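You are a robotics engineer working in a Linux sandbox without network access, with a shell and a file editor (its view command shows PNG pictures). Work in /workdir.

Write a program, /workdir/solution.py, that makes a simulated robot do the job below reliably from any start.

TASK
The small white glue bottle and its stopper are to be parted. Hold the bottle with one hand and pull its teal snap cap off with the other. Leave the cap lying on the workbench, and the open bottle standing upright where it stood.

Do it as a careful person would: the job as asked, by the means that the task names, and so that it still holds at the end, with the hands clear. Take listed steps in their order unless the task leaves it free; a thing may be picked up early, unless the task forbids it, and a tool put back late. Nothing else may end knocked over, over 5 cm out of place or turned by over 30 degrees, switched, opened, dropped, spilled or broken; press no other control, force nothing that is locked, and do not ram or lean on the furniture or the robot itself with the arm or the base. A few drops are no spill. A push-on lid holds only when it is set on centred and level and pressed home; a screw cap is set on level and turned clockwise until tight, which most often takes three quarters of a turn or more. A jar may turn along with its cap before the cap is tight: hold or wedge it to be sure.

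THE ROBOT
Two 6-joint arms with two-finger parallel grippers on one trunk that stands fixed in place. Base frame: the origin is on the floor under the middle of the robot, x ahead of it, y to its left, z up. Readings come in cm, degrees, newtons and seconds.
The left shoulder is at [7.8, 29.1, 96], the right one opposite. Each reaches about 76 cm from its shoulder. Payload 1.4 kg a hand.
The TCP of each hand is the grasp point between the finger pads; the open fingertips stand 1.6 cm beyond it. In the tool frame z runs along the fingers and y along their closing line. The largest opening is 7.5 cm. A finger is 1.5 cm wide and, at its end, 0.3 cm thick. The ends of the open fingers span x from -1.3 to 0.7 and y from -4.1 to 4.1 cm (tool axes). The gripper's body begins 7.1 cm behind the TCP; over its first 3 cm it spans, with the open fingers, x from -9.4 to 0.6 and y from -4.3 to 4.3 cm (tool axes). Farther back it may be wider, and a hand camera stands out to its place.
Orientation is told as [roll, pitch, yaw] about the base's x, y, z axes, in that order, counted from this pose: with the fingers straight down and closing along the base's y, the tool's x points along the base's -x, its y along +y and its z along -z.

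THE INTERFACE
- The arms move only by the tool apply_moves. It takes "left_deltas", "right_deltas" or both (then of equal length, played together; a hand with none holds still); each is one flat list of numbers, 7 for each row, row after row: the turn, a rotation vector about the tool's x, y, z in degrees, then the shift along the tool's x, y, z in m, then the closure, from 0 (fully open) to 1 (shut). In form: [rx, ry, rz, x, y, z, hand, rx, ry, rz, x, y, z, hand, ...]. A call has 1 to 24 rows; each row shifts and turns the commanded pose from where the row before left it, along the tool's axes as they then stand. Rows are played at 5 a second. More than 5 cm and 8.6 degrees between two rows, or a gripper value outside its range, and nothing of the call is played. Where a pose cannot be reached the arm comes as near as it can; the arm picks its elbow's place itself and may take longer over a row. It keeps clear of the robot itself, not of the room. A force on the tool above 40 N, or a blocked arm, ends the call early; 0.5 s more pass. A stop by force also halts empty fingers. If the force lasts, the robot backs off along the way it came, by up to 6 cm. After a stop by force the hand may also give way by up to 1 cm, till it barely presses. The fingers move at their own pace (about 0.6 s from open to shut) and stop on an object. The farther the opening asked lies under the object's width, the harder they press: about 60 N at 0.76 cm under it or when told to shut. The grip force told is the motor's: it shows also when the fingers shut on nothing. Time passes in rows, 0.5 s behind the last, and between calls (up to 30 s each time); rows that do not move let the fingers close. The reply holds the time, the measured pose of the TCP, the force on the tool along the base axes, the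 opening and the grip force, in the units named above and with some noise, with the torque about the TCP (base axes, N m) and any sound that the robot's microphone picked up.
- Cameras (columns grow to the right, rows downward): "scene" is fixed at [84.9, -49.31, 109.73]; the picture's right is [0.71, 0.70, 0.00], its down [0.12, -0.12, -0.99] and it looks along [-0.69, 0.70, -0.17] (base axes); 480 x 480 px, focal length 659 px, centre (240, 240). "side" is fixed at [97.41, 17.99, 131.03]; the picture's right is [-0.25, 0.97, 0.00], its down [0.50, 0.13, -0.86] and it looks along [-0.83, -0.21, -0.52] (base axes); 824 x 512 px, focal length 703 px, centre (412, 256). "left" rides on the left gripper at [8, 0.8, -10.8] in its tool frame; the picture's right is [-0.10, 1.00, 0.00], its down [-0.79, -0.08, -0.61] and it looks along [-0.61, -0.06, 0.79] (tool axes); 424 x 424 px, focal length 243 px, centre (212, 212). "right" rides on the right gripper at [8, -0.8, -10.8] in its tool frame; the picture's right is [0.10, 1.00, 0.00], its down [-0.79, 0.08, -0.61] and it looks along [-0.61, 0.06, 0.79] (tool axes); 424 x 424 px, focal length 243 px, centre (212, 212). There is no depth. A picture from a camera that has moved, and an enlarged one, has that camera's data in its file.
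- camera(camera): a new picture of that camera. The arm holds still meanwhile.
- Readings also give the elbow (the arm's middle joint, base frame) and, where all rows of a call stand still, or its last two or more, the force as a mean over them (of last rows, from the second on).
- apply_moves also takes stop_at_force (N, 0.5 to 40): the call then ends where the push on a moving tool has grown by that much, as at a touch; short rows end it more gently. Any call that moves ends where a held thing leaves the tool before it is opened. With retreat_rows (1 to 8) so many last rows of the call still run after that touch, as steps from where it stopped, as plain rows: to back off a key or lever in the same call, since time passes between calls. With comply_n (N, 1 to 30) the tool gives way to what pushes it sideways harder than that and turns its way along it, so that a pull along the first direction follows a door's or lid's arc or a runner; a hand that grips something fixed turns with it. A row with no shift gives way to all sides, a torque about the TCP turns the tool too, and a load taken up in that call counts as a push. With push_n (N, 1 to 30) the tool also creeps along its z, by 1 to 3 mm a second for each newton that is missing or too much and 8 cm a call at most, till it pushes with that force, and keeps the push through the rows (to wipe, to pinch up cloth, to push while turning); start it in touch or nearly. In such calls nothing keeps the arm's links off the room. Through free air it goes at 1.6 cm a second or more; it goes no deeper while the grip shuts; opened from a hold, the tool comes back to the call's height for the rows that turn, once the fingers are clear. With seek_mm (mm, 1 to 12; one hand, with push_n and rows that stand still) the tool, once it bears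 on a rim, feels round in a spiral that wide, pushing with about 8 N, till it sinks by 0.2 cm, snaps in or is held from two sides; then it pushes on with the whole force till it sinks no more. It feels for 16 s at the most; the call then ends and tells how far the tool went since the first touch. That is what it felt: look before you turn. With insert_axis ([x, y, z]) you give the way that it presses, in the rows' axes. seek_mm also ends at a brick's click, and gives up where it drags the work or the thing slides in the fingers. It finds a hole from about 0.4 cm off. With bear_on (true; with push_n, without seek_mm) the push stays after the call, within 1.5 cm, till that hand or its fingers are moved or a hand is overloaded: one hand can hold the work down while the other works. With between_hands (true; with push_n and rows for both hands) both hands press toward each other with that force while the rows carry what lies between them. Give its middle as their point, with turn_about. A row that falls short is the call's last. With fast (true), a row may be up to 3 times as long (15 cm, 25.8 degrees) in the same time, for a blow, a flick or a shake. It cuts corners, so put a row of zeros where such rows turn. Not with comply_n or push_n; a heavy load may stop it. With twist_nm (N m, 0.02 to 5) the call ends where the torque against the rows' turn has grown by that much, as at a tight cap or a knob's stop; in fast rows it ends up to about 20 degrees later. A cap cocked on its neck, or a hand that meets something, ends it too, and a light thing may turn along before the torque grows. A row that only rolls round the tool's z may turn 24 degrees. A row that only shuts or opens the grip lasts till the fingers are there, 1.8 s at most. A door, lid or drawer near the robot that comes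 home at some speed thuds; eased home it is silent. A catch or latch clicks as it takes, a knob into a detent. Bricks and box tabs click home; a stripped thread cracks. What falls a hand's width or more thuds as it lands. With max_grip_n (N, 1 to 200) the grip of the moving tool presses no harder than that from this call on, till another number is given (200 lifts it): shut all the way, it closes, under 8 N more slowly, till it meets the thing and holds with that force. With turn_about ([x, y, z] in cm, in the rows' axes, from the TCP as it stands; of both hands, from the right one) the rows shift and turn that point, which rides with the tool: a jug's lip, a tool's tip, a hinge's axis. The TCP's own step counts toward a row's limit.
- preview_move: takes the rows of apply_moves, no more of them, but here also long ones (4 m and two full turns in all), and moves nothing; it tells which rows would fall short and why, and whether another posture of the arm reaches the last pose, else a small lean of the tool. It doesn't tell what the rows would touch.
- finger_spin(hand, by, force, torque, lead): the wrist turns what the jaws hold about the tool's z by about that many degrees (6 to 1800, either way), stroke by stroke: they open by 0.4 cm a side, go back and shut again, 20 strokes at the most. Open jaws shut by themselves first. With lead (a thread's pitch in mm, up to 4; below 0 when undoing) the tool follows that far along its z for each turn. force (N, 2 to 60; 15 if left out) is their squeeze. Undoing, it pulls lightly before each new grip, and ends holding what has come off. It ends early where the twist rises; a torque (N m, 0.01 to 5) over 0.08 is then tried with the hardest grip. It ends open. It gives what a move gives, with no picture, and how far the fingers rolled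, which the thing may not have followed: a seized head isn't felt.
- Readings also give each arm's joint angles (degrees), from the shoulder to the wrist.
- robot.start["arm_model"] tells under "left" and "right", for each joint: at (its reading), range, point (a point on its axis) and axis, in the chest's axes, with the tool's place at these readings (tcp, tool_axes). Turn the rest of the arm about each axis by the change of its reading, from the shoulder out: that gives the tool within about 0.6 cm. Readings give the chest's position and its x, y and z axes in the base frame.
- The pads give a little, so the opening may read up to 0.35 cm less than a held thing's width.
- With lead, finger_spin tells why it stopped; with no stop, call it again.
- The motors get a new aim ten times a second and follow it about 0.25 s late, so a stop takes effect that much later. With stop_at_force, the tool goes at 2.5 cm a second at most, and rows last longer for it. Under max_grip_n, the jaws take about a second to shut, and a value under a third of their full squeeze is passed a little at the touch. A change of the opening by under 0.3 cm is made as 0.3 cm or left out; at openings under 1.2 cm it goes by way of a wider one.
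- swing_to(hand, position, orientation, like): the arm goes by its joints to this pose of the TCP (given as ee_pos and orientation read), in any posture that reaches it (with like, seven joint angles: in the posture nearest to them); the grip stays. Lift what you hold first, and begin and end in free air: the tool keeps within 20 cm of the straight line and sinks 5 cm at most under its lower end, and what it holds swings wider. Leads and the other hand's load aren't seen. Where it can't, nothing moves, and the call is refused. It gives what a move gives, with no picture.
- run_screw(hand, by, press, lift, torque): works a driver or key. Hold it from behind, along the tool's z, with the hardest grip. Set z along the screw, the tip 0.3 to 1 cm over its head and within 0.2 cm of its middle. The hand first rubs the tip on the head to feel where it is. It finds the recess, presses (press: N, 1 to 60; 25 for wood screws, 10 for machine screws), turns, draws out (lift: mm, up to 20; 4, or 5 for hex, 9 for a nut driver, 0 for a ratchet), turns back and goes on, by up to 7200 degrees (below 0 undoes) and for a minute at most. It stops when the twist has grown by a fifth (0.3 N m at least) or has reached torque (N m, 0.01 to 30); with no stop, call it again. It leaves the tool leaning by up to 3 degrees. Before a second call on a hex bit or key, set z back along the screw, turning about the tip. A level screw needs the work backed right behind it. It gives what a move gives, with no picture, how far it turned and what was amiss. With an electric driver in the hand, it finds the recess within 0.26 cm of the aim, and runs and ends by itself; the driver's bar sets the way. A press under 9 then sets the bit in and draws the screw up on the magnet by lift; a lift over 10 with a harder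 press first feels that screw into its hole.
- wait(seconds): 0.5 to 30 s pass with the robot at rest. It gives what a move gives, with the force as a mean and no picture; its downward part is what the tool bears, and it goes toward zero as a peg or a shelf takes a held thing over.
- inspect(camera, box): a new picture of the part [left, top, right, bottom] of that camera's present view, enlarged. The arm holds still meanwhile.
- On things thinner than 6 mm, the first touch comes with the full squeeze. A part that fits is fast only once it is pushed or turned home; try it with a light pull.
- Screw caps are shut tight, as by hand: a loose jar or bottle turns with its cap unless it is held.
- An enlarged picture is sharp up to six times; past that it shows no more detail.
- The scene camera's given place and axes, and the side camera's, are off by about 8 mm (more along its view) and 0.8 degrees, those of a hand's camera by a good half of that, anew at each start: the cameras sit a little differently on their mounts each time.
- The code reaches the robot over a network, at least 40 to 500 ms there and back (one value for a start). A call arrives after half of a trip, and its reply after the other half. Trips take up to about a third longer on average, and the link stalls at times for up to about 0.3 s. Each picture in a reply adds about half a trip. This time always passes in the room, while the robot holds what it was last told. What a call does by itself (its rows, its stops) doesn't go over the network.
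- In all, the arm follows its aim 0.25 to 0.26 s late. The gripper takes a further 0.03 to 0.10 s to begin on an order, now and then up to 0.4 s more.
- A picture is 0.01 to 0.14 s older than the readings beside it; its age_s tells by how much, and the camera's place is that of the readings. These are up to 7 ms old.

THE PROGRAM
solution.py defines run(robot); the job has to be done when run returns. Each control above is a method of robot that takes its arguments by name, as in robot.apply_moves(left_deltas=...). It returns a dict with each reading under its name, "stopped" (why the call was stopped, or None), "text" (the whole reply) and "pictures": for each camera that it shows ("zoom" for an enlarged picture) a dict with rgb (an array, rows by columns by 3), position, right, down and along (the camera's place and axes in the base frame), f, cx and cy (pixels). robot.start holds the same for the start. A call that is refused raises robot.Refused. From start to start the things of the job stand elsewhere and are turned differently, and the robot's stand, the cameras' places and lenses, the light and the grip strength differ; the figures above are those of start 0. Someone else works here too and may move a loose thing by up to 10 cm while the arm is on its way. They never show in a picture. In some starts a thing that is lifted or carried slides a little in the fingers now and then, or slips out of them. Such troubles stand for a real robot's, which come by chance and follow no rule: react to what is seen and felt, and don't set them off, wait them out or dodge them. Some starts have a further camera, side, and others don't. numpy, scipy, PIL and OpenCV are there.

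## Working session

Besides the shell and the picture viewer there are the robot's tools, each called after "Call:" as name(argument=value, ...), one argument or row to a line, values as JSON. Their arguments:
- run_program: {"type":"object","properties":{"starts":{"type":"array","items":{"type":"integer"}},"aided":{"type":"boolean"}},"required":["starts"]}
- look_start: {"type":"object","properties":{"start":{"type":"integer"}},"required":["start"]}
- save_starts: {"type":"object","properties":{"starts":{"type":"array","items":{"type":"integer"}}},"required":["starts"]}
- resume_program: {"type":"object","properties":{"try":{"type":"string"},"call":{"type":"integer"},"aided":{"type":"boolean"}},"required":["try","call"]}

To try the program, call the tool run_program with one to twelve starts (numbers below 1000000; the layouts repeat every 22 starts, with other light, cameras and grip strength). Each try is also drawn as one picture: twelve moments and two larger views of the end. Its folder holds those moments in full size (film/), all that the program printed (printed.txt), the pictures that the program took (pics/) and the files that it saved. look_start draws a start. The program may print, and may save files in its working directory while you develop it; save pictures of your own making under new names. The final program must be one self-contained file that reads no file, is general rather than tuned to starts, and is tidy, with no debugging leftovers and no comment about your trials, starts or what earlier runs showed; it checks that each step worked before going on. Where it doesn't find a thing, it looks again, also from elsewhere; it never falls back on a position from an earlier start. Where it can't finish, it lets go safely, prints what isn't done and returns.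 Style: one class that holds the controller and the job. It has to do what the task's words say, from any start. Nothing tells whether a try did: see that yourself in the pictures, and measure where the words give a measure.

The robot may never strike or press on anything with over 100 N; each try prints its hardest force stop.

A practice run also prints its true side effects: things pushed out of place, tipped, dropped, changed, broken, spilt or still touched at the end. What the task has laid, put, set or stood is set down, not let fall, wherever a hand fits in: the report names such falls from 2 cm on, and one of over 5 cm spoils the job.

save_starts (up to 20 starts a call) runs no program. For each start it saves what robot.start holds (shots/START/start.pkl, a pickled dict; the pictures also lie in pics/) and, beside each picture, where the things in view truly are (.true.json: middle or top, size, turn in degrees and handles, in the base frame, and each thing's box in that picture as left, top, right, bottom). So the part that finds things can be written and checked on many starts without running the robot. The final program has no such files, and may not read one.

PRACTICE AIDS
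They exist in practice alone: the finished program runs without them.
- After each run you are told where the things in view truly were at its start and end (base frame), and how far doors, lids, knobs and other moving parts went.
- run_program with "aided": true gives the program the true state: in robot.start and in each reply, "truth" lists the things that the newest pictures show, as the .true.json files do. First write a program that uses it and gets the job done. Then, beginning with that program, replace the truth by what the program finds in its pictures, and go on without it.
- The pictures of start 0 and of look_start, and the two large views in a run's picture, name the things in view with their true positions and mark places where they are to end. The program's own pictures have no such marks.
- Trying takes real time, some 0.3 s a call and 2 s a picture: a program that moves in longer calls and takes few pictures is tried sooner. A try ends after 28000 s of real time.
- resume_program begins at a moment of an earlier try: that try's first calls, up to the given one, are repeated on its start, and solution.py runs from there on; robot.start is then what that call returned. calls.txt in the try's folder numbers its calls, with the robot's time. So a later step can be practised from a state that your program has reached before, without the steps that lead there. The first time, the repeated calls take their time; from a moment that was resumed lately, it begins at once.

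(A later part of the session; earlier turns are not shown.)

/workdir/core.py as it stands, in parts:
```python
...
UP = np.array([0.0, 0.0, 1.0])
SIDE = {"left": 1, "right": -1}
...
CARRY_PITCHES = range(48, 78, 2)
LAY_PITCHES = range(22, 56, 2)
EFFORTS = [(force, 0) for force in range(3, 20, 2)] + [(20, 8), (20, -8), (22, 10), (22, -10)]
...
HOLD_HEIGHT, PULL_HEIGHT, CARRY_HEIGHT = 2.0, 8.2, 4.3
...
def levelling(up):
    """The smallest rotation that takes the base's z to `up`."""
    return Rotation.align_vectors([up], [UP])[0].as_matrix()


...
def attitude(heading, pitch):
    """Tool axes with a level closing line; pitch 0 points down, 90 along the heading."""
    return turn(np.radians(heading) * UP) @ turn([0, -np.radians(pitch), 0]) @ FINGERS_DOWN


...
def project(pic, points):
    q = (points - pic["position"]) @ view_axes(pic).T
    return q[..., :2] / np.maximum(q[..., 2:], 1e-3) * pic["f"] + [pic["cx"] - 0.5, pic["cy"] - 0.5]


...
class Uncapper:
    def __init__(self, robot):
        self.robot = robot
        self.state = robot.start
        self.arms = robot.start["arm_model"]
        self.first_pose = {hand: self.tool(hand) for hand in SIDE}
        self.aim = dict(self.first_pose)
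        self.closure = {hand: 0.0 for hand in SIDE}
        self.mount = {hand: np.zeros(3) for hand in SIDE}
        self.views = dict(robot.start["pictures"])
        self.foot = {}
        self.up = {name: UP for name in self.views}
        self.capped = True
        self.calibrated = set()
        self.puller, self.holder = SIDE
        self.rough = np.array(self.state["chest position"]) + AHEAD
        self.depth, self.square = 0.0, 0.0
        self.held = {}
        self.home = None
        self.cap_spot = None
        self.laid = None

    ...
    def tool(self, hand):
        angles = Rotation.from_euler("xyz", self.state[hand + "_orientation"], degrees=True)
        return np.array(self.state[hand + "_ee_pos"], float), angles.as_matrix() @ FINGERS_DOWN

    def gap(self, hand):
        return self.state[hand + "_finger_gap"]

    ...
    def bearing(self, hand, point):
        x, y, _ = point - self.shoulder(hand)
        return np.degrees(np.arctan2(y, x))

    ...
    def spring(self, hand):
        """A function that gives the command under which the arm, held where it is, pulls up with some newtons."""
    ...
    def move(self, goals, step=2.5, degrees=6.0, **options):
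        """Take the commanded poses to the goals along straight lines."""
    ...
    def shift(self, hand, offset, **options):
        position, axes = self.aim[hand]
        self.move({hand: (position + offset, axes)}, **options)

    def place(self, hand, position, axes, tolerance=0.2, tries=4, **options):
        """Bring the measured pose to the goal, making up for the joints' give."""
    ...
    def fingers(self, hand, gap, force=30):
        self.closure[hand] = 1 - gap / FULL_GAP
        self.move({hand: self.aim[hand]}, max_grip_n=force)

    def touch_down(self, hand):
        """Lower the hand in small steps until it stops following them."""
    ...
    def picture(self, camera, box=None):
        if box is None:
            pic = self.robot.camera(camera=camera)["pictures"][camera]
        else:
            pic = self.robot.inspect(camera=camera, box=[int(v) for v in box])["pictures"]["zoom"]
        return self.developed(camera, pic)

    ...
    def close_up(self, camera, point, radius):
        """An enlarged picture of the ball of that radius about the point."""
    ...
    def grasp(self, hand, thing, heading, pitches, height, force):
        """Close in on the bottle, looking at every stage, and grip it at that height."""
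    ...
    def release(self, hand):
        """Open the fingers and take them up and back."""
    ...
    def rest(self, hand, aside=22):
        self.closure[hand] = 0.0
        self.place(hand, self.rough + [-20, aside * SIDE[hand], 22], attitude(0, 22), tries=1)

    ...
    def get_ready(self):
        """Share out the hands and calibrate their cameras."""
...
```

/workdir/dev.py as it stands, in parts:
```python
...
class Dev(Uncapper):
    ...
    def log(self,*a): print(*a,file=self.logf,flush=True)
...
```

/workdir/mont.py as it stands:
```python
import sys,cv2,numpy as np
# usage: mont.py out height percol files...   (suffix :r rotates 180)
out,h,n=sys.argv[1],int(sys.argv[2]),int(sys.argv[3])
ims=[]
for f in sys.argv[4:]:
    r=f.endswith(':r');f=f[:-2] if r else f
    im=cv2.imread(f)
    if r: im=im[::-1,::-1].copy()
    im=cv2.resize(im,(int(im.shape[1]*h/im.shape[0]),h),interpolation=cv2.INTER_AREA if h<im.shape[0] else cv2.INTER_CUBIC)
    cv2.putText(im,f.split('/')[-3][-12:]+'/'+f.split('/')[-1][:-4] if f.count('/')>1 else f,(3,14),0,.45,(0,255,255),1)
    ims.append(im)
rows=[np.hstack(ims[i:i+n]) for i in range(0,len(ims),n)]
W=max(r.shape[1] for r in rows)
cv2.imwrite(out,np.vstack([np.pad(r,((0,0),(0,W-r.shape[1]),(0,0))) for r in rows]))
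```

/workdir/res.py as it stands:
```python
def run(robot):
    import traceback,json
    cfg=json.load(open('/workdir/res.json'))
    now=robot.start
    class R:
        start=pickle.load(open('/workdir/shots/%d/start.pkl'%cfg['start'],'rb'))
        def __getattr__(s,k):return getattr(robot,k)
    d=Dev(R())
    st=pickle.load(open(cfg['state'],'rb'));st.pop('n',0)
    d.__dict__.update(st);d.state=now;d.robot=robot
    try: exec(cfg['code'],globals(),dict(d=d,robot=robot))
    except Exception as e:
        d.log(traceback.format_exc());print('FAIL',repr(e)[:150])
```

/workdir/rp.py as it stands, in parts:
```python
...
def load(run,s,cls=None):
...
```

Call:
run_program(
  starts=[100,101,102,103,104,105,106,107,108,109,110,111],
)

```text
start 100: the program ran to its end; ended at 202 s after 141 calls; force stops 0; side effects: none; picture: runs/018_start100/film.png
truly, at the start (base frame, cm): instant glue bottle middle [62.0, -9.4, 82.3], turned -90.0 degrees; glue cap middle [62.0, -9.4, 86.0], turned -90.0 degrees
truly, at the end (base frame, cm): instant glue bottle middle [61.9, -9.5, 82.3], turned -90.0 degrees; glue cap middle [57.2, -28.5, 78.6], turned -86.0 degrees
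F 17

start 101: the program ran to its end; ended at 135 s after 94 calls; force stops 0; side effects: none; picture: runs/018_start101/film.png
truly, at the start (base frame, cm): instant glue bottle middle [67.3, -5.0, 82.3], turned -90.0 degrees
truly, at the end (base frame, cm): instant glue bottle middle [67.2, -4.7, 82.3], turned -89.0 degrees; glue cap middle [69.5, -26.6, 78.6], turned 88.0 degrees
F 15

start 102: the program ran to its end; ended at 178 s after 134 calls; force stops 0; side effects: none; picture: runs/018_start102/film.png
truly, at the start (base frame, cm): instant glue bottle middle [67.0, -17.9, 82.3], turned -90.0 degrees; glue cap middle [67.0, -17.9, 86.0], turned -90.0 degrees
truly, at the end (base frame, cm): instant glue bottle middle [67.1, -17.8, 82.3], turned -88.0 degrees; glue cap middle [65.0, -32.0, 78.6], turned -80.0 degrees
F 11

start 103: the program ran to its end; ended at 187 s after 134 calls; force stops 0; side effects: none; picture: runs/018_start103/film.png
truly, at the start (base frame, cm): instant glue bottle middle [67.0, -17.1, 82.3], turned -90.0 degrees; glue cap middle [67.0, -17.1, 86.0], turned -90.0 degrees
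truly, at the end (base frame, cm): instant glue bottle middle [67.3, -16.8, 82.3], turned -86.0 degrees; glue cap middle [62.0, -31.1, 78.6], turned -85.0 degrees
F 15

start 104: the program ran to its end; ended at 173 s after 141 calls; force stops 0; side effects: none; picture: runs/018_start104/film.png
truly, at the start (base frame, cm): instant glue bottle middle [62.0, 7.6, 82.3], turned -90.0 degrees; glue cap middle [62.0, 7.6, 86.0], turned -90.0 degrees
truly, at the end (base frame, cm): instant glue bottle middle [62.3, 7.3, 82.3], turned -90.0 degrees; glue cap middle [58.4, 31.2, 78.6], turned -91.0 degrees
F 13

start 105: the program ran to its end; ended at 229 s after 146 calls; force stops 0; side effects: none; picture: runs/018_start105/film.png
truly, at the start (base frame, cm): instant glue bottle middle [72.0, 3.0, 82.3], turned -90.0 degrees
truly, at the end (base frame, cm): instant glue bottle middle [72.1, 3.0, 82.3], turned -89.0 degrees; glue cap middle [69.2, 26.3, 78.6], turned -97.0 degrees
F 13

start 106: the program ran to its end; ended at 131 s after 87 calls; force stops 0; side effects: none; picture: runs/018_start106/film.png
truly, at the start (base frame, cm): instant glue bottle middle [59.6, 5.0, 82.3], turned -90.0 degrees; glue cap middle [59.6, 5.0, 86.0], turned -90.0 degrees
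truly, at the end (base frame, cm): instant glue bottle middle [59.9, 4.5, 82.3], turned -91.0 degrees; glue cap middle [62.9, 26.8, 78.6], turned -93.0 degrees
F 13

start 107: the program ran to its end; ended at 170 s after 136 calls; force stops 0; side effects: none; picture: runs/018_start107/film.png
truly, at the start (base frame, cm): instant glue bottle middle [67.0, 3.4, 82.3], turned -90.0 degrees
truly, at the end (base frame, cm): instant glue bottle middle [66.8, 3.6, 82.3], turned -86.0 degrees; glue cap middle [61.9, 25.8, 78.6], turned -94.0 degrees
F 13

start 108: the program ran to its end; ended at 192 s after 161 calls; force stops 0; side effects: none; picture: runs/018_start108/film.png
truly, at the start (base frame, cm): instant glue bottle middle [72.0, -8.1, 82.3], turned -90.0 degrees
truly, at the end (base frame, cm): instant glue bottle middle [71.9, -7.9, 82.3], turned -94.0 degrees; glue cap middle [68.4, -31.5, 78.6], turned -88.0 degrees
F 13

start 109: the program ran to its end; ended at 190 s after 143 calls; force stops 0; side effects: none; picture: runs/018_start109/film.png
truly, at the start (base frame, cm): instant glue bottle middle [62.0, -17.1, 82.3], turned -90.0 degrees; glue cap middle [62.0, -17.1, 86.0], turned -90.0 degrees
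truly, at the end (base frame, cm): instant glue bottle middle [62.2, -16.8, 82.3], turned -89.0 degrees; glue cap middle [58.4, -30.4, 78.6], turned 90.0 degrees
F 15

start 110: the program ran to its end; ended at 127 s after 78 calls; force stops 0; side effects: none; picture: runs/018_start110/film.png
truly, at the start (base frame, cm): instant glue bottle middle [55.8, 0.0, 82.3], turned -90.0 degrees; glue cap middle [55.8, 0.0, 86.0], turned -90.0 degrees
truly, at the end (base frame, cm): instant glue bottle middle [55.7, -0.3, 82.3], turned -91.0 degrees; glue cap middle [56.4, 21.8, 78.6], turned -101.0 degrees
F 13

start 111: the program ran to its end; ended at 107 s after 83 calls; force stops 0; side effects: none; picture: runs/018_start111/film.png
truly, at the start (base frame, cm): instant glue bottle middle [61.7, 5.0, 82.3], turned -90.0 degrees; glue cap middle [61.7, 5.0, 86.0], turned -90.0 degrees
truly, at the end (base frame, cm): instant glue bottle middle [61.6, 5.1, 82.3], turned -92.0 degrees; glue cap middle [63.3, 26.8, 78.6], turned -99.0 degrees
F 15
```

Call:
run_program(
  starts=[112,113,114,115,116,117,118,119,120,121,122,123],
)

```text
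start 112: the program ran to its end; ended at 181 s after 142 calls; force stops 0; side effects: none; picture: runs/019_start112/film.png
truly, at the start (base frame, cm): instant glue bottle middle [62.0, 8.8, 82.3], turned -90.0 degrees; glue cap middle [62.0, 8.8, 86.0], turned -90.0 degrees
truly, at the end (base frame, cm): instant glue bottle middle [61.8, 8.8, 82.3], turned -91.0 degrees; glue cap middle [57.7, 28.3, 78.6], turned -99.0 degrees
F 15

start 113: the program ran to its end; ended at 250 s after 149 calls; force stops 0; side effects: none; picture: runs/019_start113/film.png
truly, at the start (base frame, cm): instant glue bottle middle [67.0, -13.0, 82.3], turned -90.0 degrees; glue cap middle [67.0, -13.0, 86.0], turned -90.0 degrees
truly, at the end (base frame, cm): instant glue bottle middle [67.2, -12.8, 82.3], turned -87.0 degrees; glue cap middle [62.3, -29.6, 78.6], turned -91.0 degrees
F 15

start 114: the program ran to its end; ended at 192 s after 136 calls; force stops 0; side effects: none; picture: runs/019_start114/film.png
truly, at the start (base frame, cm): instant glue bottle middle [62.0, -8.6, 82.3], turned -90.0 degrees; glue cap middle [62.0, -8.6, 86.0], turned -90.0 degrees
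truly, at the end (base frame, cm): instant glue bottle middle [62.5, -8.5, 82.3], turned -89.0 degrees; glue cap middle [57.0, -30.5, 78.6], turned 83.0 degrees
F 13

start 115: the program ran to its end; ended at 169 s after 136 calls; force stops 0; side effects: none; picture: runs/019_start115/film.png
truly, at the start (base frame, cm): instant glue bottle middle [67.0, -11.3, 82.3], turned -90.0 degrees; glue cap middle [67.0, -11.3, 86.0], turned -90.0 degrees
truly, at the end (base frame, cm): instant glue bottle middle [67.2, -11.3, 82.3], turned -89.0 degrees; glue cap middle [62.4, -30.6, 78.6], turned -91.0 degrees
F 13

start 116: the program ran to its end; ended at 129 s after 78 calls; force stops 0; side effects: none; picture: runs/019_start116/film.png
truly, at the start (base frame, cm): instant glue bottle middle [60.3, 0.0, 82.3], turned -90.0 degrees; glue cap middle [60.3, 0.0, 86.0], turned -90.0 degrees
truly, at the end (base frame, cm): instant glue bottle middle [60.2, 0.1, 82.3], turned -89.0 degrees; glue cap middle [63.1, -22.4, 78.6], turned -79.0 degrees
F 13

start 117: the program ran to its end; ended at 181 s after 149 calls; force stops 0; side effects: none; picture: runs/019_start117/film.png
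truly, at the start (base frame, cm): instant glue bottle middle [72.0, -9.6, 82.3], turned -90.0 degrees
truly, at the end (base frame, cm): instant glue bottle middle [71.9, -9.4, 82.3], turned -88.0 degrees; glue cap middle [68.6, -28.9, 78.6], turned -80.0 degrees
truly, parts that move: compass leg turns from 0 (shut) to 75 (open) degrees: 12 at the start, 12 to 12 on the way, 12 at the end
F 13

start 118: the program ran to its end; ended at 96 s after 80 calls; force stops 0; side effects: none; picture: runs/019_start118/film.png
truly, at the start (base frame, cm): instant glue bottle middle [55.8, 5.0, 82.3], turned -90.0 degrees; glue cap middle [55.8, 5.0, 86.0], turned -90.0 degrees
truly, at the end (base frame, cm): instant glue bottle middle [55.8, 5.0, 82.3], turned -91.0 degrees; glue cap middle [56.9, 27.5, 78.6], turned -97.0 degrees
F 11

start 119: the program ran to its end; ended at 182 s after 151 calls; force stops 0; side effects: none; picture: runs/019_start119/film.png
truly, at the start (base frame, cm): instant glue bottle middle [67.0, 0.2, 82.3], turned -90.0 degrees
truly, at the end (base frame, cm): instant glue bottle middle [67.0, 0.2, 82.3], turned -90.0 degrees; glue cap middle [63.1, 22.6, 78.6], turned -102.0 degrees
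F 13

start 120: the program ran to its end; ended at 209 s after 137 calls; force stops 0; side effects: none; picture: runs/019_start120/film.png
truly, at the start (base frame, cm): instant glue bottle middle [67.0, -5.3, 82.3], turned -90.0 degrees; glue cap middle [67.0, -5.3, 86.0], turned -90.0 degrees
truly, at the end (base frame, cm): instant glue bottle middle [66.9, -5.2, 82.3], turned -89.0 degrees; glue cap middle [61.9, -27.6, 78.6], turned -85.0 degrees
F 13

start 121: the program ran to its end; ended at 190 s after 136 calls; force stops 0; side effects: none; picture: runs/019_start121/film.png
truly, at the start (base frame, cm): instant glue bottle middle [62.0, -12.5, 82.3], turned -90.0 degrees; glue cap middle [62.0, -12.5, 86.0], turned -90.0 degrees
truly, at the end (base frame, cm): instant glue bottle middle [62.2, -12.3, 82.3], turned -88.0 degrees; glue cap middle [56.7, -29.1, 78.6], turned -84.0 degrees
F 15

start 122: the program ran to its end; ended at 201 s after 140 calls; force stops 0; side effects: none; picture: runs/019_start122/film.png
truly, at the start (base frame, cm): instant glue bottle middle [62.0, -9.4, 82.3], turned -90.0 degrees; glue cap middle [62.0, -9.4, 86.0], turned -90.0 degrees
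truly, at the end (base frame, cm): instant glue bottle middle [61.6, -9.5, 82.3], turned -90.0 degrees; glue cap middle [56.5, -28.9, 78.6], turned -77.0 degrees
F 11

start 123: the program ran to its end; ended at 115 s after 84 calls; force stops 0; side effects: none; picture: runs/019_start123/film.png
truly, at the start (base frame, cm): instant glue bottle middle [67.3, -5.0, 82.3], turned -90.0 degrees
truly, at the end (base frame, cm): instant glue bottle middle [67.3, -4.8, 82.3], turned -88.0 degrees; glue cap middle [68.5, -26.9, 78.6], turned -78.0 degrees
F 15
```

```bash
cd /workdir && sed -i 's/d.__dict__.update(st);d.state=now;d.robot=robot/d.__dict__.update(st);d.saved=d.state;d.state=now;d.robot=robot/' res.py && cat > res_code.py <<'E'
now=d.state;d.state=d.saved
press,draw=d.spring(d.holder),d.spring(d.puller)
d.state=now
d.aim={d.holder:press(-15),d.puller:draw(13)}
pic=d.picture(d.puller);cv2.imwrite('before.png',pic['rgb'][::-1,::-1,::-1])
pic=d.close_up('scene',np.array([60.3,-17.2,85]),7);cv2.imwrite('before_scene.png',pic['rgb'][...,::-1])
pic=d.close_up('side',np.array([60.3,-17.2,85]),7);cv2.imwrite('before_side.png',pic['rgb'][...,::-1])
try:d.move({d.holder:press(-17),d.puller:draw(15)},step=1,degrees=2,max_grip_n=34.5)
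except RuntimeError as e:print(e)
print(d.gap(d.puller),d.state.get('heard'))
pic=d.picture(d.puller);cv2.imwrite('after.png',pic['rgb'][::-1,::-1,::-1])
E
python - <<'E'
import json
json.dump(dict(start=14,state='/workdir/runs/015_start14/state.pkl',code="exec(open('/workdir/res_code.py').read(),dict(globals(),d=d,robot=robot))"),open('/workdir/res.json','w'))
E
cat core.py dev.py res.py > solution.py
```

```text
(no output)
```

Call:
resume_program(
  try="015_start14",
  call=80,
)

```text
start 14: the program ran to its end; ended at 102 s after 5 calls; force stops 0; side effects: glue is still touched; picture: runs/020_start14/film.png
truly, at the start (base frame, cm): instant glue bottle middle [67.0, -17.9, 82.3], turned -90.0 degrees; glue cap middle [67.0, -17.9, 86.0], turned -90.0 degrees
truly, at the end (base frame, cm): instant glue bottle middle [60.3, -17.1, 82.3], turned -87.0 degrees; glue cap middle [63.6, -21.7, 78.6], turned -175.0 degrees; teaspoon middle [93.0, -16.5, 78.7], turned -8.0 degrees; paper sheet middle [95.5, -40.0, 78.0], its own corners [[84.7, -25.4, 78.0], [85.2, -55.0, 78.0], [106.2, -54.7, 78.0], [105.7, -25.0, 78.0]], 100% lying open; pipe lamp body middle [95.8, 8.0, 83.6], turned -114.0 degrees
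stopped in row 4 (right hand): the held thing left the tool; the commanded pose is now the measured one
0.0 pop
```

```bash
cd /workdir/runs/020_start14 && python ../../mont.py ../../pics/a.png 500 4 before.png before_scene.png before_side.png after.png; cat log.txt | cut -c1-200
```

```text
mv l t101 [ 59.96 -17.5   82.3 ] lag [0. 0. 0.] [0. 0. 0.] F [-7.2, 6.2, 5.6] gap 2.7 32.6 q5 -56.5 stopped in row 4 (right hand): the held thing left the tool; the commanded pose is now the measured 
mv r t101 [ 62.76 -16.65  95.5 ] lag [0. 0. 0.] [0. 0. 0.] F [-0.9, -0.2, 0.0] gap 0.0 9.5 q5 -15.3 stopped in row 4 (right hand): the held thing left the tool; the commanded pose is now the measured 
```

View /workdir/pics/a.png

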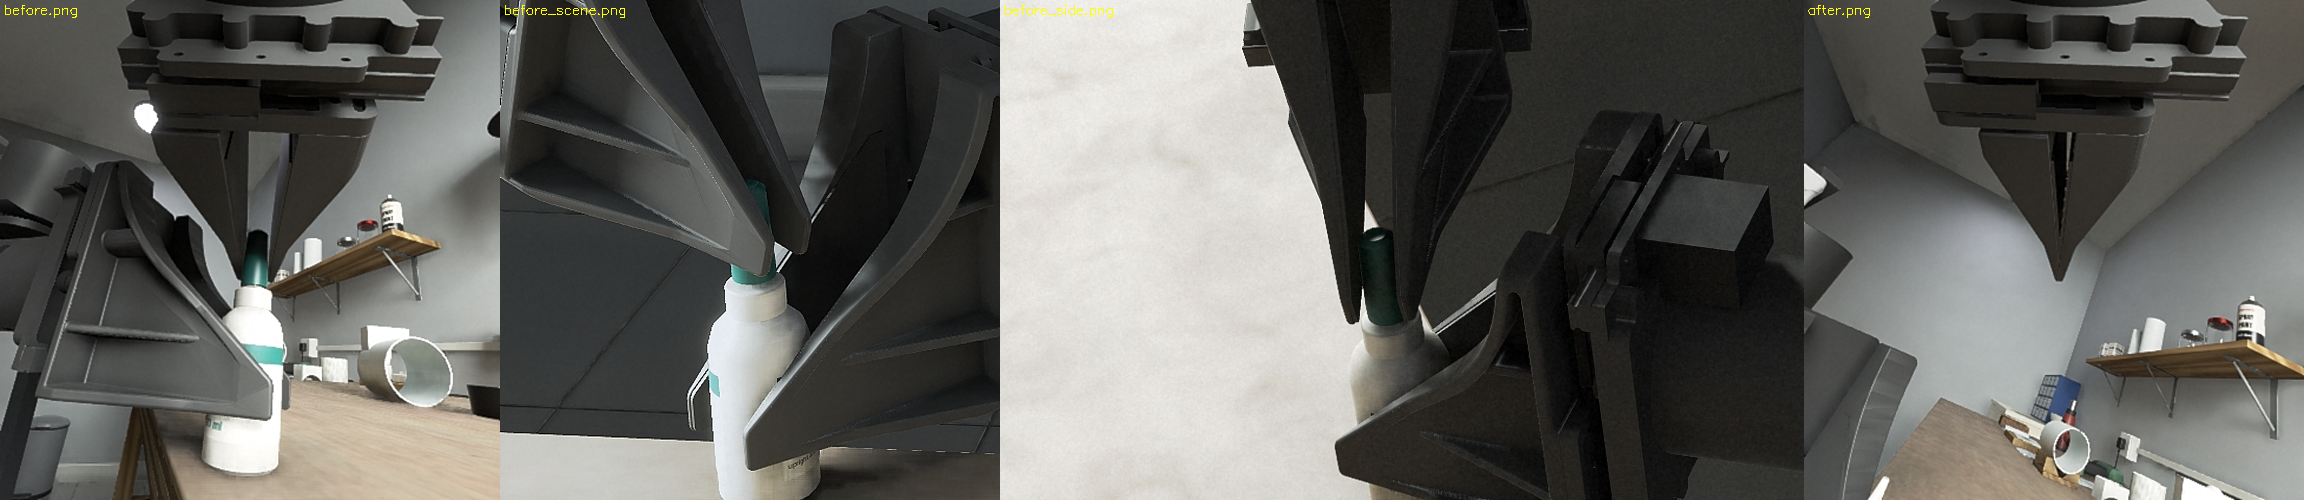

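```bash
cd /workdir && sed -i 's/max_grip_n=34.5/max_grip_n=48/' res_code.py && sed -i '/before/d' res_code.py && cat res_code.py
```

```text
now=d.state;d.state=d.saved
press,draw=d.spring(d.holder),d.spring(d.puller)
d.state=now
d.aim={d.holder:press(-15),d.puller:draw(13)}
try:d.move({d.holder:press(-17),d.puller:draw(15)},step=1,degrees=2,max_grip_n=48)
except RuntimeError as e:print(e)
print(d.gap(d.puller),d.state.get('heard'))
pic=d.picture(d.puller);cv2.imwrite('after.png',pic['rgb'][::-1,::-1,::-1])
```

Call:
resume_program(
  try="015_start14",
  call=80,
)

```text
start 14: the program ran to its end; ended at 101 s after 2 calls; force stops 0; side effects: glue is still touched; picture: runs/021_start14/film.png
truly, at the start (base frame, cm): instant glue bottle middle [67.0, -17.9, 82.3], turned -90.0 degrees; glue cap middle [67.0, -17.9, 86.0], turned -90.0 degrees
truly, at the end (base frame, cm): instant glue bottle middle [60.3, -17.1, 82.3], turned -88.0 degrees; glue cap middle [62.4, -13.9, 78.6], turned 84.0 degrees; teaspoon middle [93.0, -16.5, 78.7], turned -8.0 degrees; paper sheet middle [95.5, -40.0, 78.0], its own corners [[84.7, -25.4, 78.0], [85.2, -55.0, 78.0], [106.2, -54.7, 78.0], [105.7, -25.0, 78.0]], 100% lying open; pipe lamp body middle [95.8, 8.0, 83.6], turned -114.0 degrees
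stopped in row 3 (right hand): the held thing left the tool; the commanded pose is now the measured one
0.0 pop
```

```bash
cd /workdir && cat > res_code.py <<'E'
now=d.state;d.state=d.saved
press,draw=d.spring(d.holder),d.spring(d.puller)
d.state=now
d.aim={d.holder:press(-15),d.puller:draw(13)}
try:
    for f,rock in((13,0),(13.5,0),(14,0),(14.5,0),(15,0),(15.5,0)):
        p,R=draw(f)
        d.move({d.holder:press(-17),d.puller:(p,R)},step=.3,degrees=1,max_grip_n=34.5)
        if d.state.get('heard'):break
except RuntimeError as e:print(e)
print(f,d.gap(d.puller),d.state.get('heard'))
pic=d.picture(d.puller);cv2.imwrite('after.png',pic['rgb'][::-1,::-1,::-1])
E
grep -h -A1 "heard:pop" runs/01[5789]_*/log.txt | grep "heard" | awk '{for(i=1;i<=NF;i++) if($i=="gap" && $(i+1)<2) print $(i+1)}' | sort | uniq -c
```

```text
      1 0.0
      4 1.18
      8 1.19
     23 1.2
      7 1.21
      4 1.22
      1 1.26
```

Call:
resume_program(
  try="015_start14",
  call=80,
)

```text
start 14: the program ran to its end; ended at 106 s after 5 calls; force stops 0; side effects: glue is still touched; picture: runs/022_start14/film.png
truly, at the start (base frame, cm): instant glue bottle middle [67.0, -17.9, 82.3], turned -90.0 degrees; glue cap middle [67.0, -17.9, 86.0], turned -90.0 degrees
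truly, at the end (base frame, cm): instant glue bottle middle [60.3, -17.1, 82.3], turned -88.0 degrees; glue cap middle [64.7, -19.6, 78.6], turned 116.0 degrees; teaspoon middle [93.0, -16.5, 78.7], turned -8.0 degrees; paper sheet middle [95.5, -40.0, 78.0], its own corners [[84.7, -25.4, 78.0], [85.2, -55.0, 78.0], [106.2, -54.7, 78.0], [105.7, -25.0, 78.0]], 100% lying open; pipe lamp body middle [95.8, 8.0, 83.6], turned -114.0 degrees
stopped in row 3 (right hand): the held thing left the tool; the commanded pose is now the measured one
14.5 0.0 pop
```

```bash
cd /workdir && cat > fault.py <<'E'
FAULTS={0:'stand',1:'stand',2:'drop1',3:'drop2',4:'moved1',5:'moved2',6:'moved3',8:'weak',9:'noscene',10:'slipcap',11:'dropcap',12:'push',7:'push',13:'stand',14:'noscene',15:'drop1',16:'drop2',17:'stand',18:'slipcap',19:'push',20:'noscene',21:'moved3'}
class Faulty(Dev):
    fault=None;carries=0;ingrasp=0
    def hit(self,name):
        if self.fault==name:self.fault=None;self.log('!!! FAULT',name);return True
    def lie(self,d):
        self.rough=self.rough+d;self.foot={k:v+d for k,v in self.foot.items()}
    def locate(self):
        super().locate()
        if self.hit('moved1'):self.lie(np.array([-5,7.5,0]))
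    def measure(self,hand):
        if hand==self.holder and self.hit('moved2'):self.lie(np.array([2,-9,0]))
        super().measure(hand)
    def sight(self,camera,*a,**k):
        if camera==self.holder and self.tool(camera)[0][2]<self.foot[camera][2]+7 and self.hit('moved3'):self.lie(np.array([0,7.,0]))
        return super().sight(camera,*a,**k)
    def carry(self,goal,axes):
        self.carries+=1
        if self.hit('drop%d'%self.carries):
            h=self.puller;p,R=self.tool(h);self.shift(h,UP);self.place(h,p+1.2*UP,R,tolerance=.4,tries=3,step=.7)
            self.closure[h]=.55;self.shift(h,(goal-p)*.5,step=.8);self.fingers(h,0.0 if False else 3.6);raise RuntimeError('injected slip')
        super().carry(goal,axes)
    def pull(self):
        global EFFORTS
        keep=EFFORTS
        if self.hit('weak'):EFFORTS=keep[:3]
        if self.hit('slipcap'):
            self.fingers(self.puller,2.0);self.shift(self.puller,4*UP);self.fingers(self.puller,0);self.capped=False;raise RuntimeError('injected: left the tool')
        try:super().pull()
        finally:EFFORTS=keep
    def lay_cap(self):
        global LAY_PITCHES
        keep=LAY_PITCHES
        if self.hit('dropcap'):
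            self.shift(self.puller,(self.cap_spot+8*UP-self.tool(self.puller)[0])*.6);self.fingers(self.puller,2.2);self.fingers(self.puller,0);raise RuntimeError('injected: left the tool')
        if self.hit('stand'):
            h=self.puller;hd=self.bearing(h,self.cap_spot)
            lv=levelling(self.up[h]);self.place(h,self.cap_spot+6*UP,lv@attitude(hd,66),tolerance=.5,tries=2)
            self.touch_down(h);self.laid=self.tool(h),hd;self.fingers(h,2.2);self.held.pop(h);self.shift(h,4*UP,step=.7);self.release(h);return
        super().lay_cap()
def run(robot):
    import traceback
    s=min(FAULTS,key=lambda s:np.abs(np.array(pickle.load(open('/workdir/shots/%d/start.pkl'%s,'rb'))['pictures']['scene']['position'])-robot.start['pictures']['scene']['position']).sum())
    d=Faulty(robot);d.fault=FAULTS[s];print('fault',s,d.fault)
    try:
        if d.hit('noscene'):d.views.pop('scene');d.views.pop('side',None)
        if d.hit('push'):
            d.locate();d.get_ready();d.measure(d.puller);h=d.puller
            d.grasp(h,'bottle',d.bearing(h,d.rough),CARRY_PITCHES,CARRY_HEIGHT,12);p,R=d.tool(h)
            d.carry(p+[3,7*SIDE[h],0],R);d.rest(h)
        d.run();print('F',getattr(d,'lastF',None))
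    except Exception as e:
        d.log(traceback.format_exc());print('FAIL',repr(e)[:150])
E
cat core.py dev.py fault.py > solution.py; python -c "import solution"
```

```text
(no output)
```

Call:
run_program(
  starts=[0,13,2,3,4,5,6,8,9,10,11,7],
)

```text
start 0: the program ran to its end; ended at 205 s after 131 calls; force stops 0; side effects: none; picture: runs/023_start0/film.png
truly, at the start (base frame, cm): instant glue bottle middle [55.8, 0.0, 82.3], turned -90.0 degrees; glue cap middle [55.8, 0.0, 86.0], turned -90.0 degrees
truly, at the end (base frame, cm): instant glue bottle middle [55.8, -0.4, 82.3], turned -90.0 degrees; glue cap middle [57.5, 22.2, 79.4], turned -33.0 degrees
fault 0 stand
Not done: the cap is off, but was not seen lying on the bench.
F 11

start 13: the program ran to its end; ended at 173 s after 121 calls; force stops 0; side effects: none; picture: runs/023_start13/film.png
truly, at the start (base frame, cm): instant glue bottle middle [67.3, -5.0, 82.3], turned -90.0 degrees; glue cap middle [67.3, -5.0, 86.0], turned -90.0 degrees
truly, at the end (base frame, cm): instant glue bottle middle [67.1, -5.0, 82.3], turned -89.0 degrees; glue cap middle [68.0, -26.6, 79.4], turned -155.0 degrees
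fault 13 stand
Not done: the cap is off, but was not seen lying on the bench.
F 17

start 2: the program ran to its end; ended at 205 s after 169 calls; force stops 0; side effects: none; picture: runs/023_start2/film.png
truly, at the start (base frame, cm): instant glue bottle middle [62.0, 8.8, 82.3], turned -90.0 degrees; glue cap middle [62.0, 8.8, 86.0], turned -90.0 degrees
truly, at the end (base frame, cm): instant glue bottle middle [62.1, 8.5, 82.3], turned -89.0 degrees; glue cap middle [57.9, 30.9, 78.6], turned -92.0 degrees
fault 2 drop1
Setback: injected slip
The left hand could not let go as planned: the bench was not felt
F 15

start 3: the program ran to its end; ended at 275 s after 193 calls; force stops 0; side effects: none; picture: runs/023_start3/film.png
truly, at the start (base frame, cm): instant glue bottle middle [67.0, -13.0, 82.3], turned -90.0 degrees; glue cap middle [67.0, -13.0, 86.0], turned -90.0 degrees
truly, at the end (base frame, cm): instant glue bottle middle [67.3, -13.1, 82.3], turned -87.0 degrees; glue cap middle [62.5, -29.4, 78.6], turned -82.0 degrees
truly, parts that move: compass leg turns from 0 (shut) to 75 (open) degrees: 12 at the start, 12 to 12 on the way, 12 at the end
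fault 3 drop2
Setback: injected slip
The right hand could not let go as planned: the bench was not felt
F 13

start 4: the program ran to its end; ended at 180 s after 154 calls; force stops 0; side effects: none; picture: runs/023_start4/film.png
truly, at the start (base frame, cm): instant glue bottle middle [62.0, -8.6, 82.3], turned -90.0 degrees; glue cap middle [62.0, -8.6, 86.0], turned -90.0 degrees
truly, at the end (base frame, cm): instant glue bottle middle [62.1, -8.3, 82.3], turned -90.0 degrees; glue cap middle [57.5, -31.0, 78.6], turned -83.0 degrees
fault 4 moved1
Setback: the bottle is not where it was last seen
F 15

start 5: the program ran to its end; ended at 210 s after 159 calls; force stops 0; side effects: none; picture: runs/023_start5/film.png
truly, at the start (base frame, cm): instant glue bottle middle [67.0, -11.3, 82.3], turned -90.0 degrees; glue cap middle [67.0, -11.3, 86.0], turned -90.0 degrees
truly, at the end (base frame, cm): instant glue bottle middle [67.7, -11.1, 82.3], turned -89.0 degrees; glue cap middle [63.1, -30.6, 78.6], turned -84.0 degrees
fault 5 moved2
Setback: the bottle is not where it was last seen
F 15

start 6: the program ran to its end; ended at 164 s after 109 calls; force stops 0; side effects: none; picture: runs/023_start6/film.png
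truly, at the start (base frame, cm): instant glue bottle middle [60.3, 0.0, 82.3], turned -90.0 degrees; glue cap middle [60.3, 0.0, 86.0], turned -90.0 degrees
truly, at the end (base frame, cm): instant glue bottle middle [60.3, -0.4, 82.3], turned -91.0 degrees; glue cap middle [63.5, 22.1, 78.6], turned -105.0 degrees
fault 6 moved3
Setback: the bottle is not where it was last seen
F 13

start 8: the program ran to its end; ended at 191 s after 130 calls; force stops 0; side effects: none; picture: runs/023_start8/film.png
truly, at the start (base frame, cm): instant glue bottle middle [55.8, 5.0, 82.3], turned -90.0 degrees; glue cap middle [55.8, 5.0, 86.0], turned -90.0 degrees
truly, at the end (base frame, cm): instant glue bottle middle [55.4, 5.2, 82.3], turned -94.0 degrees; glue cap middle [57.4, 27.5, 78.6], turned -96.0 degrees
fault 8 weak
Setback: the cap did not come off
F 15

start 9: the program ran to its end; ended at 186 s after 160 calls; force stops 0; side effects: none; picture: runs/023_start9/film.png
truly, at the start (base frame, cm): instant glue bottle middle [67.0, 0.2, 82.3], turned -90.0 degrees; glue cap middle [67.0, 0.2, 86.0], turned -90.0 degrees
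truly, at the end (base frame, cm): instant glue bottle middle [67.1, 0.1, 82.3], turned -90.0 degrees; glue cap middle [62.3, 22.1, 78.6], turned -104.0 degrees
fault 9 noscene
F 17

start 10: the program ran to its end; ended at 242 s after 204 calls; force stops 0; side effects: none; picture: runs/023_start10/film.png
truly, at the start (base frame, cm): instant glue bottle middle [67.0, -5.3, 82.3], turned -90.0 degrees
truly, at the end (base frame, cm): instant glue bottle middle [67.3, -5.4, 82.3], turned -91.0 degrees; glue cap middle [61.8, -29.0, 78.6], turned -85.0 degrees
fault 10 slipcap
Setback: injected: left the tool
The right hand could not let go as planned: stopped in row 4 (right hand): the held thing left the tool; the commanded pose is now the measured one
F 11

start 11: the program ran to its end; ended at 187 s after 135 calls; force stops 0; side effects: none; picture: runs/023_start11/film.png
truly, at the start (base frame, cm): instant glue bottle middle [62.0, -12.5, 82.3], turned -90.0 degrees; glue cap middle [62.0, -12.5, 86.0], turned -90.0 degrees
truly, at the end (base frame, cm): instant glue bottle middle [62.1, -12.6, 82.3], turned -87.0 degrees; glue cap middle [57.0, -22.5, 78.6], turned 155.0 degrees
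fault 11 dropcap
Setback: injected: left the tool
F 15

start 7: the program ran to its end; ended at 267 s after 221 calls; force stops 0; side effects: glue was pushed out of place; picture: runs/023_start7/film.png
truly, at the start (base frame, cm): instant glue bottle middle [72.0, -9.6, 82.3], turned -90.0 degrees
truly, at the end (base frame, cm): instant glue bottle middle [74.5, -15.5, 82.3], turned -87.0 degrees; glue cap middle [68.2, -30.1, 78.6], turned -85.0 degrees
truly, parts that move: compass leg turns from 0 (shut) to 75 (open) degrees: 12 at the start, 12 to 12 on the way, 12 at the end
fault 7 push
Setback: stopped in row 3 (left hand): the arm was blocked; the commanded pose is now the measured one
F 17
```

```bash
cd /workdir; for s in 0 13; do echo; awk '/== check_cap/{f=1} f' runs/023_start$s/log.txt | cut -c1-140 | head -34; done; echo; grep -n -B14 -A6 "blocked" runs/023_start7/log.txt | cut -c1-190 | head -50
```

```text
== check_cap
mv l t109 [46.55 28.47 89.26] lag [-0.12  0.3  -0.03] [ 0.1 -0.   0.6] F [-3.0, -1.1, -1.4] gap 3.4 0.0 q5 -5.4 
  placed [-0.02  0.06 -0.29]
== find_cap left
  -> standing
== tip_cap
mv l t112 [53.24 22.5  86.75] lag [-0.35  0.18  0.02] [ 0.3  0.2 -0.2] F [0.2, -0.2, -1.2] gap 0.58 0.0 q5 -78.5 
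mv l t114 [53.52 22.59 86.7 ] lag [-0.3   0.15  0.02] [ 0.4 -0.  -0.1] F [-1.7, -0.2, 2.8] gap 0.58 0.3 q5 -79.1 
  placed [ 0.05 -0.03  0.  ]
mv l t116 [53.45 22.61 82.73] lag [-0.32  0.14  0.05] [0.2 0.1 0.1] F [-2.1, 0.3, 3.0] gap 0.58 0.1 q5 -87.3 
  placed [-0.02 -0.01  0.03]
mv l t118 [59.1  21.68 83.26] lag [-0.12  0.1   0.61] [-0.2 -0.8  0.2] F [-3.1, 0.8, 1.6] gap 0.58 0.0 q5 -77.8 
mv l t119 [58.89 21.68 82.46] lag [-0.13  0.05  0.37] [-0.3 -0.3  0.2] F [-1.9, -0.2, 0.7] gap 0.58 0.0 q5 -76.6 
mv l t120 [58.95 21.69 82.6 ] lag [-0.08  0.01  0.27] [-0.3 -0.1 -0. ] F [-0.6, 0.3, 2.1] gap 0.58 0.1 q5 -77.0 
  placed [ 0.05 -0.04 -0.1 ]
mv l t122 [58.55 21.84 87.33] lag [ 0.06  0.04 -0.1 ] [-0.3 -0.2 -0.2] F [3.1, -0.6, -3.5] gap 0.58 0.0 q5 -69.5 
mv l t123 [58.33 21.8  87.56] lag [-0.02  0.04 -0.24] [-0.2  0.1 -0.1] F [1.2, 0.0, -5.8] gap 0.58 0.0 q5 -68.6 
  placed [-0.08 -0.01 -0.14]
mv l t126 [46.26 28.33 89.01] lag [-0.33 -0.04 -0.78] [-0.   0.8  0.3] F [1.0, 0.4, -2.5] gap 7.51 0.0 q5 -6.0 
  placed [-0.31 -0.08 -0.54]
== find_cap left
  -> standing
== tip_cap
mv l t129 [53.48 22.86 87.63] lag [-0.32  0.2   0.15] [0.3 0.1 0.1] F [-1.5, 0.1, 3.9] gap 1.1 0.1 q5 -77.8 
mv l t130 [53.49 22.65 86.47] lag [-0.3   0.24 -0.08] [0.3 0.4 0.1] F [-2.1, 0.7, 2.4] gap 0.59 0.1 q5 -78.8 
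mv l t131 [53.61 22.59 86.6 ] lag [-0.17  0.21 -0.18] [0.3 0.4 0. ] F [-0.7, 1.1, -0.4] gap 0.59 0.1 q5 -78.8 
  placed [ 0.14 -0.03 -0.1 ]
mv l t133 [53.44 22.64 83.03] lag [-0.2   0.23  0.15] [ 0.2  0.3 -0. ] F [-1.4, 0.8, 3.4] gap 0.59 0.0 q5 -87.4 
mv l t134 [53.67 22.56 82.96] lag [-0.    0.17  0.41] [ 0.1 -0.  -0.1] F [-1.3, 0.8, 2.6] gap 0.59 0.0 q5 -87.4 
mv l t136 [53.57 22.55 82.63] lag [0.1  0.11 0.34] [ 0.  -0.3 -0.1] F [-0.7, 1.4, 1.1] gap 0.59 0.1 q5 -88.0 
  placed [ 0.1  -0.07 -0.07]
mv l t138 [58.78 21.84 83.03] lag [-0.02  0.22  0.67] [-0.2 -1.3 -0.2] F [-3.0, 0.4, 2.6] gap 0.59 0.0 q5 -78.8 
mv l t139 [58.85 21.72 82.45] lag [-0.07  0.21  0.42] [-0.1 -0.7  0.1] F [-3.2, -0.4, 2.6] gap 0.59 0.0 q5 -76.5 
mv l t140 [58.85 21.67 82.43] lag [-0.12  0.15  0.15] [ 0.  -0.2  0.3] F [-1.9, 1.2, 1.9] gap 0.59 0.1 q5 -76.7 

== check_cap
mv r t96 [ 56.72 -34.24  87.82] lag [0.01 0.05 0.38] [-0.2 -0.4 -0.8] F [-4.0, 1.4, 0.1] gap 3.38 0.0 q5 1.4 
  placed [-0.04  0.22 -0.07]
== find_cap right
  -> standing
== tip_cap
mv r t99 [ 63.23 -27.38  87.03] lag [-0.29 -0.06  0.25] [-0.1  0.2  0. ] F [-4.9, -0.6, 3.3] gap 0.62 0.1 q5 -62.7 
mv r t100 [ 63.64 -27.27  87.18] lag [-0.19 -0.05  0.27] [-0.4  0.2 -0. ] F [-2.2, -0.5, 2.1] gap 0.62 0.0 q5 -62.7 
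  placed [0.11 0.01 0.02]
mv r t102 [ 63.59 -27.28  83.2 ] lag [-0.13 -0.06  0.31] [-0.4  0.2 -0.1] F [-2.9, 0.0, 3.2] gap 0.62 0.0 q5 -68.9 
  placed [ 0.06 -0.    0.04]
mv r t104 [ 69.33 -27.08  83.6 ] lag [ 0.17 -0.13  0.75] [-0.3 -0.8 -0.2] F [-4.6, -0.4, 3.3] gap 0.62 0.1 q5 -59.5 
mv r t105 [ 69.26 -26.99  83.33] lag [ 0.4  -0.11  0.92] [-0.2 -1.3 -0.2] F [-0.3, -0.7, 1.5] gap 0.62 0.0 q5 -59.1 
mv r t106 [ 68.97 -27.    82.96] lag [ 0.34 -0.1   0.72] [-0.1 -1.2 -0.3] F [1.3, 0.1, 0.0] gap 0.62 0.0 q5 -59.0 
  placed [-0.06  0.01 -0.2 ]
mv r t108 [ 68.3  -27.06  86.83] lag [ 0.12 -0.13 -0.61] [-0.1  0.2 -0.3] F [3.6, -0.3, -2.6] gap 0.62 0.0 q5 -52.9 
mv r t109 [ 68.41 -27.03  88.05] lag [-0.   -0.13 -0.72] [-0.1  0.6 -0.3] F [5.2, -0.4, -3.6] gap 0.62 0.1 q5 -52.5 
  placed [-0.12  0.   -0.11]
mv r t111 [ 56.48 -34.22  87.75] lag [-0.29  0.11 -0.86] [ 0.1  1.  -0.3] F [-4.3, 2.3, -1.8] gap 7.47 0.0 q5 1.8 
  placed [-0.28  0.24 -0.14]
== find_cap right
  -> standing
== tip_cap
mv r t114 [ 63.66 -27.59  88.17] lag [-0.16 -0.21  0.15] [-0.2  0.2 -0.2] F [-3.0, 0.7, 3.6] gap 0.94 0.1 q5 -61.7 
mv r t116 [ 63.57 -27.24  87.32] lag [-0.12 -0.17  0.31] [-0.3  0.1 -0.2] F [-0.9, -0.2, 2.7] gap 0.69 0.0 q5 -62.7 
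  placed [0.04 0.04 0.16]
mv r t117 [ 63.51 -27.22  83.07] lag [-0.15 -0.12  0.22] [-0.1  0.4 -0.1] F [-2.4, 0.2, 2.8] gap 0.69 0.2 q5 -68.8 
  placed [-0.02  0.06 -0.09]
mv r t119 [ 69.19 -26.91  83.68] lag [ 0.01 -0.02  0.74] [ 0.2 -0.8 -0. ] F [-5.1, -0.9, 3.1] gap 0.69 0.1 q5 -60.1 
mv r t120 [ 69.06 -26.94  83.14] lag [0.04 0.04 0.72] [ 0.3 -0.7  0. ] F [-4.1, -0.4, 2.1] gap 0.69 0.2 q5 -58.7 
  placed [ 0.03  0.07 -0.02]
mv r t122 [ 68.59 -27.12  86.97] lag [ 0.11 -0.04 -0.47] [0.1 0.1 0. ] F [4.6, 0.2, -2.9] gap 0.69 0.0 q5 -53.1 
mv r t123 [ 68.57 -27.14  88.21] lag [ 0.15 -0.15 -0.42] [ 0.1  0.  -0. ] F [3.6, -0.7, -2.0] gap 0.69 0.1 q5 -53.0 
  placed [ 0.04 -0.11  0.05]

184-mv l t145 [ 65.8  -14.09  81.13] lag [ 1.6  -0.92  6.86] [-6.4 -9.   0.5] F [-6.3, 4.4, 8.1] gap 2.73 16.2 q5 -46.9 
185-mv r t145 [ 65.88 -13.43  86.99] lag [-0.71 -0.42 -1.95] [-0.8  3.6 -0.7] F [-8.7, -0.3, -1.9] gap 1.23 19.3 q5 -2.6 
186-mv l t147 [ 65.85 -14.03  81.06] lag [ 2.57 -1.5   9.65] [ -8.9 -12.5   0.5] F [6.3, -3.5, 3.3] gap 2.73 16.1 q5 -46.5 
187-mv r t147 [ 65.94 -13.41  87.08] lag [-1.06 -0.57 -3.55] [-1.4  6.3 -1.4] F [-3.5, -0.7, -3.3] gap 1.23 18.6 q5 -2.6 
188-mv l t148 [ 65.76 -14.07  80.76] lag [ 3.53 -2.29 12.14] [-11.2 -15.6   0.4] F [-2.7, 2.2, 9.8] gap 2.71 21.1 q5 -46.2 
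189-mv r t148 [ 65.93 -13.4   87.16] lag [-1.42 -0.73 -5.17] [-1.9  9.  -2.1] F [0.2, 0.3, -5.5] gap 1.23 18.3 q5 -2.6 
190-mv l t150 [ 65.68 -14.04  80.63] lag [ 4.62 -3.09 14.72] [-13.9 -19.4   0.4] F [4.4, -3.6, 9.1] gap 2.71 26.1 q5 -46.7 
191-mv r t150 [ 65.95 -13.4   87.26] lag [-1.68 -0.89 -6.79] [-2.3 11.8 -2.8] F [3.1, -0.2, -6.5] gap 1.22 26.6 q5 -2.8 
192-mv l t151 [ 65.63 -14.04  80.5 ] lag [ 5.87 -4.01 17.21] [-16.5 -22.9   0.5] F [2.2, -1.4, 11.3] gap 2.71 26.7 q5 -46.8 
193-mv r t151 [ 65.98 -13.33  87.37] lag [-1.87 -0.98 -8.4 ] [-2.6 14.3 -3.4] F [4.4, -0.2, -8.9] gap 1.22 26.2 q5 -3.4 
194-mv l t153 [ 65.57 -14.08  80.35] lag [ 7.22 -5.05 19.57] [-18.8 -26.2   0.5] F [1.7, 0.2, 14.5] gap 2.7 31.9 q5 -46.4 
195-mv r t153 [ 66.01 -13.32  87.45] lag [ -2.    -1.12 -10.05] [-3.1 16.9 -4.2] F [0.1, -0.9, -11.1] gap 1.22 31.3 q5 -3.4 
196-mv l t155 [ 65.55 -13.97  79.97] lag [ 8.72 -6.03 21.59] [-21.  -29.3   0.4] F [0.4, -0.5, 15.6] gap 2.7 32.3 q5 -45.8 
197-mv r t155 [ 66.03 -13.29  87.53] lag [ -2.08  -1.23 -11.7 ] [-3.5 19.5 -5. ] F [-4.0, -0.4, -13.2] gap 1.22 32.0 q5 -3.4 
198:mv l t157 [ 65.61 -13.48  81.71] lag [0. 0. 0.] [0. 0. 0.] F [-11.3, 8.4, 7.5] gap 2.7 31.8 q5 -51.9 stopped in row 3 (left hand): the arm was blocked; the commanded pose is now the meas
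199:mv r t157 [ 68.27 -12.35 101.07] lag [0. 0. 0.] [0. 0. 0.] F [-0.1, 0.5, 0.2] gap 1.2 31.8 q5 -15.3 stopped in row 3 (left hand): the arm was blocked; the commanded pose is now the measu
200-== let_go
201-== lay_cap
202-mv r t161 [ 67.27 -30.    85.25] lag [0.09 0.37 0.42] [ 0.3 -0.7  0.6] F [-10.2, 0.3, -1.0] gap 1.19 31.1 q5 39.7 
203-mv r t162 [ 67.31 -30.3   85.  ] lag [0.23 0.43 0.59] [ 0.4 -0.8  0.7] F [-9.7, -0.1, -1.0] gap 1.19 31.1 q5 41.4 
204-  placed [0.13 0.07 0.17]
205-EDGE (np.float64(4.099999999999689), np.float64(-0.0))
```

```bash
cd /workdir && grep -A16 "FAULT" runs/023_start10/log.txt | cut -c1-200; ls runs/023_start0/pics/*.png | tail -6; python mont.py pics/a.png 424 4 $(ls runs/023_start0/pics/*.png | tail -5 | head -4 | sed 's/$/:r/') $(ls runs/023_start13/pics/*.png | tail -5 | head -4| sed 's/$/:r/')
```

```text
!!! FAULT slipcap
mv r t91 [60.57 -5.66 87.41] lag [ 0.22 -0.19  0.47] [ 0.3 -0.6 -0.2] F [0.3, -0.8, 0.7] gap 2.01 0.0 q5 -25.1 
mv r t92 [60.26 -5.85 89.48] lag [-0.09 -0.38 -1.46] [-0.4  1.3 -0.6] F [0.5, -1.2, -2.2] gap 2.01 0.1 q5 -18.8 
mv r t94 [60.39 -5.9  89.57] lag [ 0.04 -0.43 -1.37] [-0.9  1.1 -1. ] F [0.0, -0.8, 0.4] gap 0.91 36.7 q5 -18.3 
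== let_go
== lay_cap
mv r t96 [ 60.66 -10.93  89.15] lag [0. 0. 0.] [0. 0. 0.] F [0.3, -0.8, -0.7] gap 0.0 43.5 q5 -5.3 stopped in row 4 (right hand): the held thing left the tool; the commanded pose is now the measured o
== stand_bottle left
mv l t97 [60.56 -6.8  80.72] lag [-0.28 -0.57  0.13] [-0.6 -0.7 -1.2] F [1.2, -1.6, 0.4] gap 2.74 16.5 q5 -66.8 
mv l t99 [60.56 -6.83 80.69] lag [ 0.05 -0.8   1.36] [-1.6 -2.4 -1.2] F [-0.6, 0.1, 2.4] gap 2.74 16.7 q5 -66.8 
mv l t100 [60.57 -6.79 80.75] lag [-0.43 -0.46 -0.47] [ 0.   0.1 -1.2] F [0.5, -1.0, 0.2] gap 2.74 16.7 q5 -66.8 
== release left
mv l t101 [60.56 -6.8  80.74] lag [-0.44 -0.47 -0.48] [ 0.   0.1 -1.1] F [0.9, -1.2, -0.2] gap 7.49 0.1 q5 -66.8 
mv l t103 [58.26 -4.79 82.41] lag [-0.5  -0.45 -1.82] [ 1.   1.7 -0.9] F [2.6, -1.8, -3.1] gap 7.49 0.2 q5 -68.6 
  placed [-0.06  0.02 -1.34]
mv l t104 [56.08 -2.82 92.53] lag [-0.48 -0.44 -2.04] [ 0.7  1.9 -1.3] F [-0.1, -0.1, -1.6] gap 7.49 0.1 q5 -23.7 
  placed [ 0.02  0.01 -0.22]
runs/023_start0/pics/091_zoom.png
runs/023_start0/pics/094_left.png
runs/023_start0/pics/106_left.png
runs/023_start0/pics/122_left.png
runs/023_start0/pics/135_left.png
runs/023_start0/pics/148_left.png
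```

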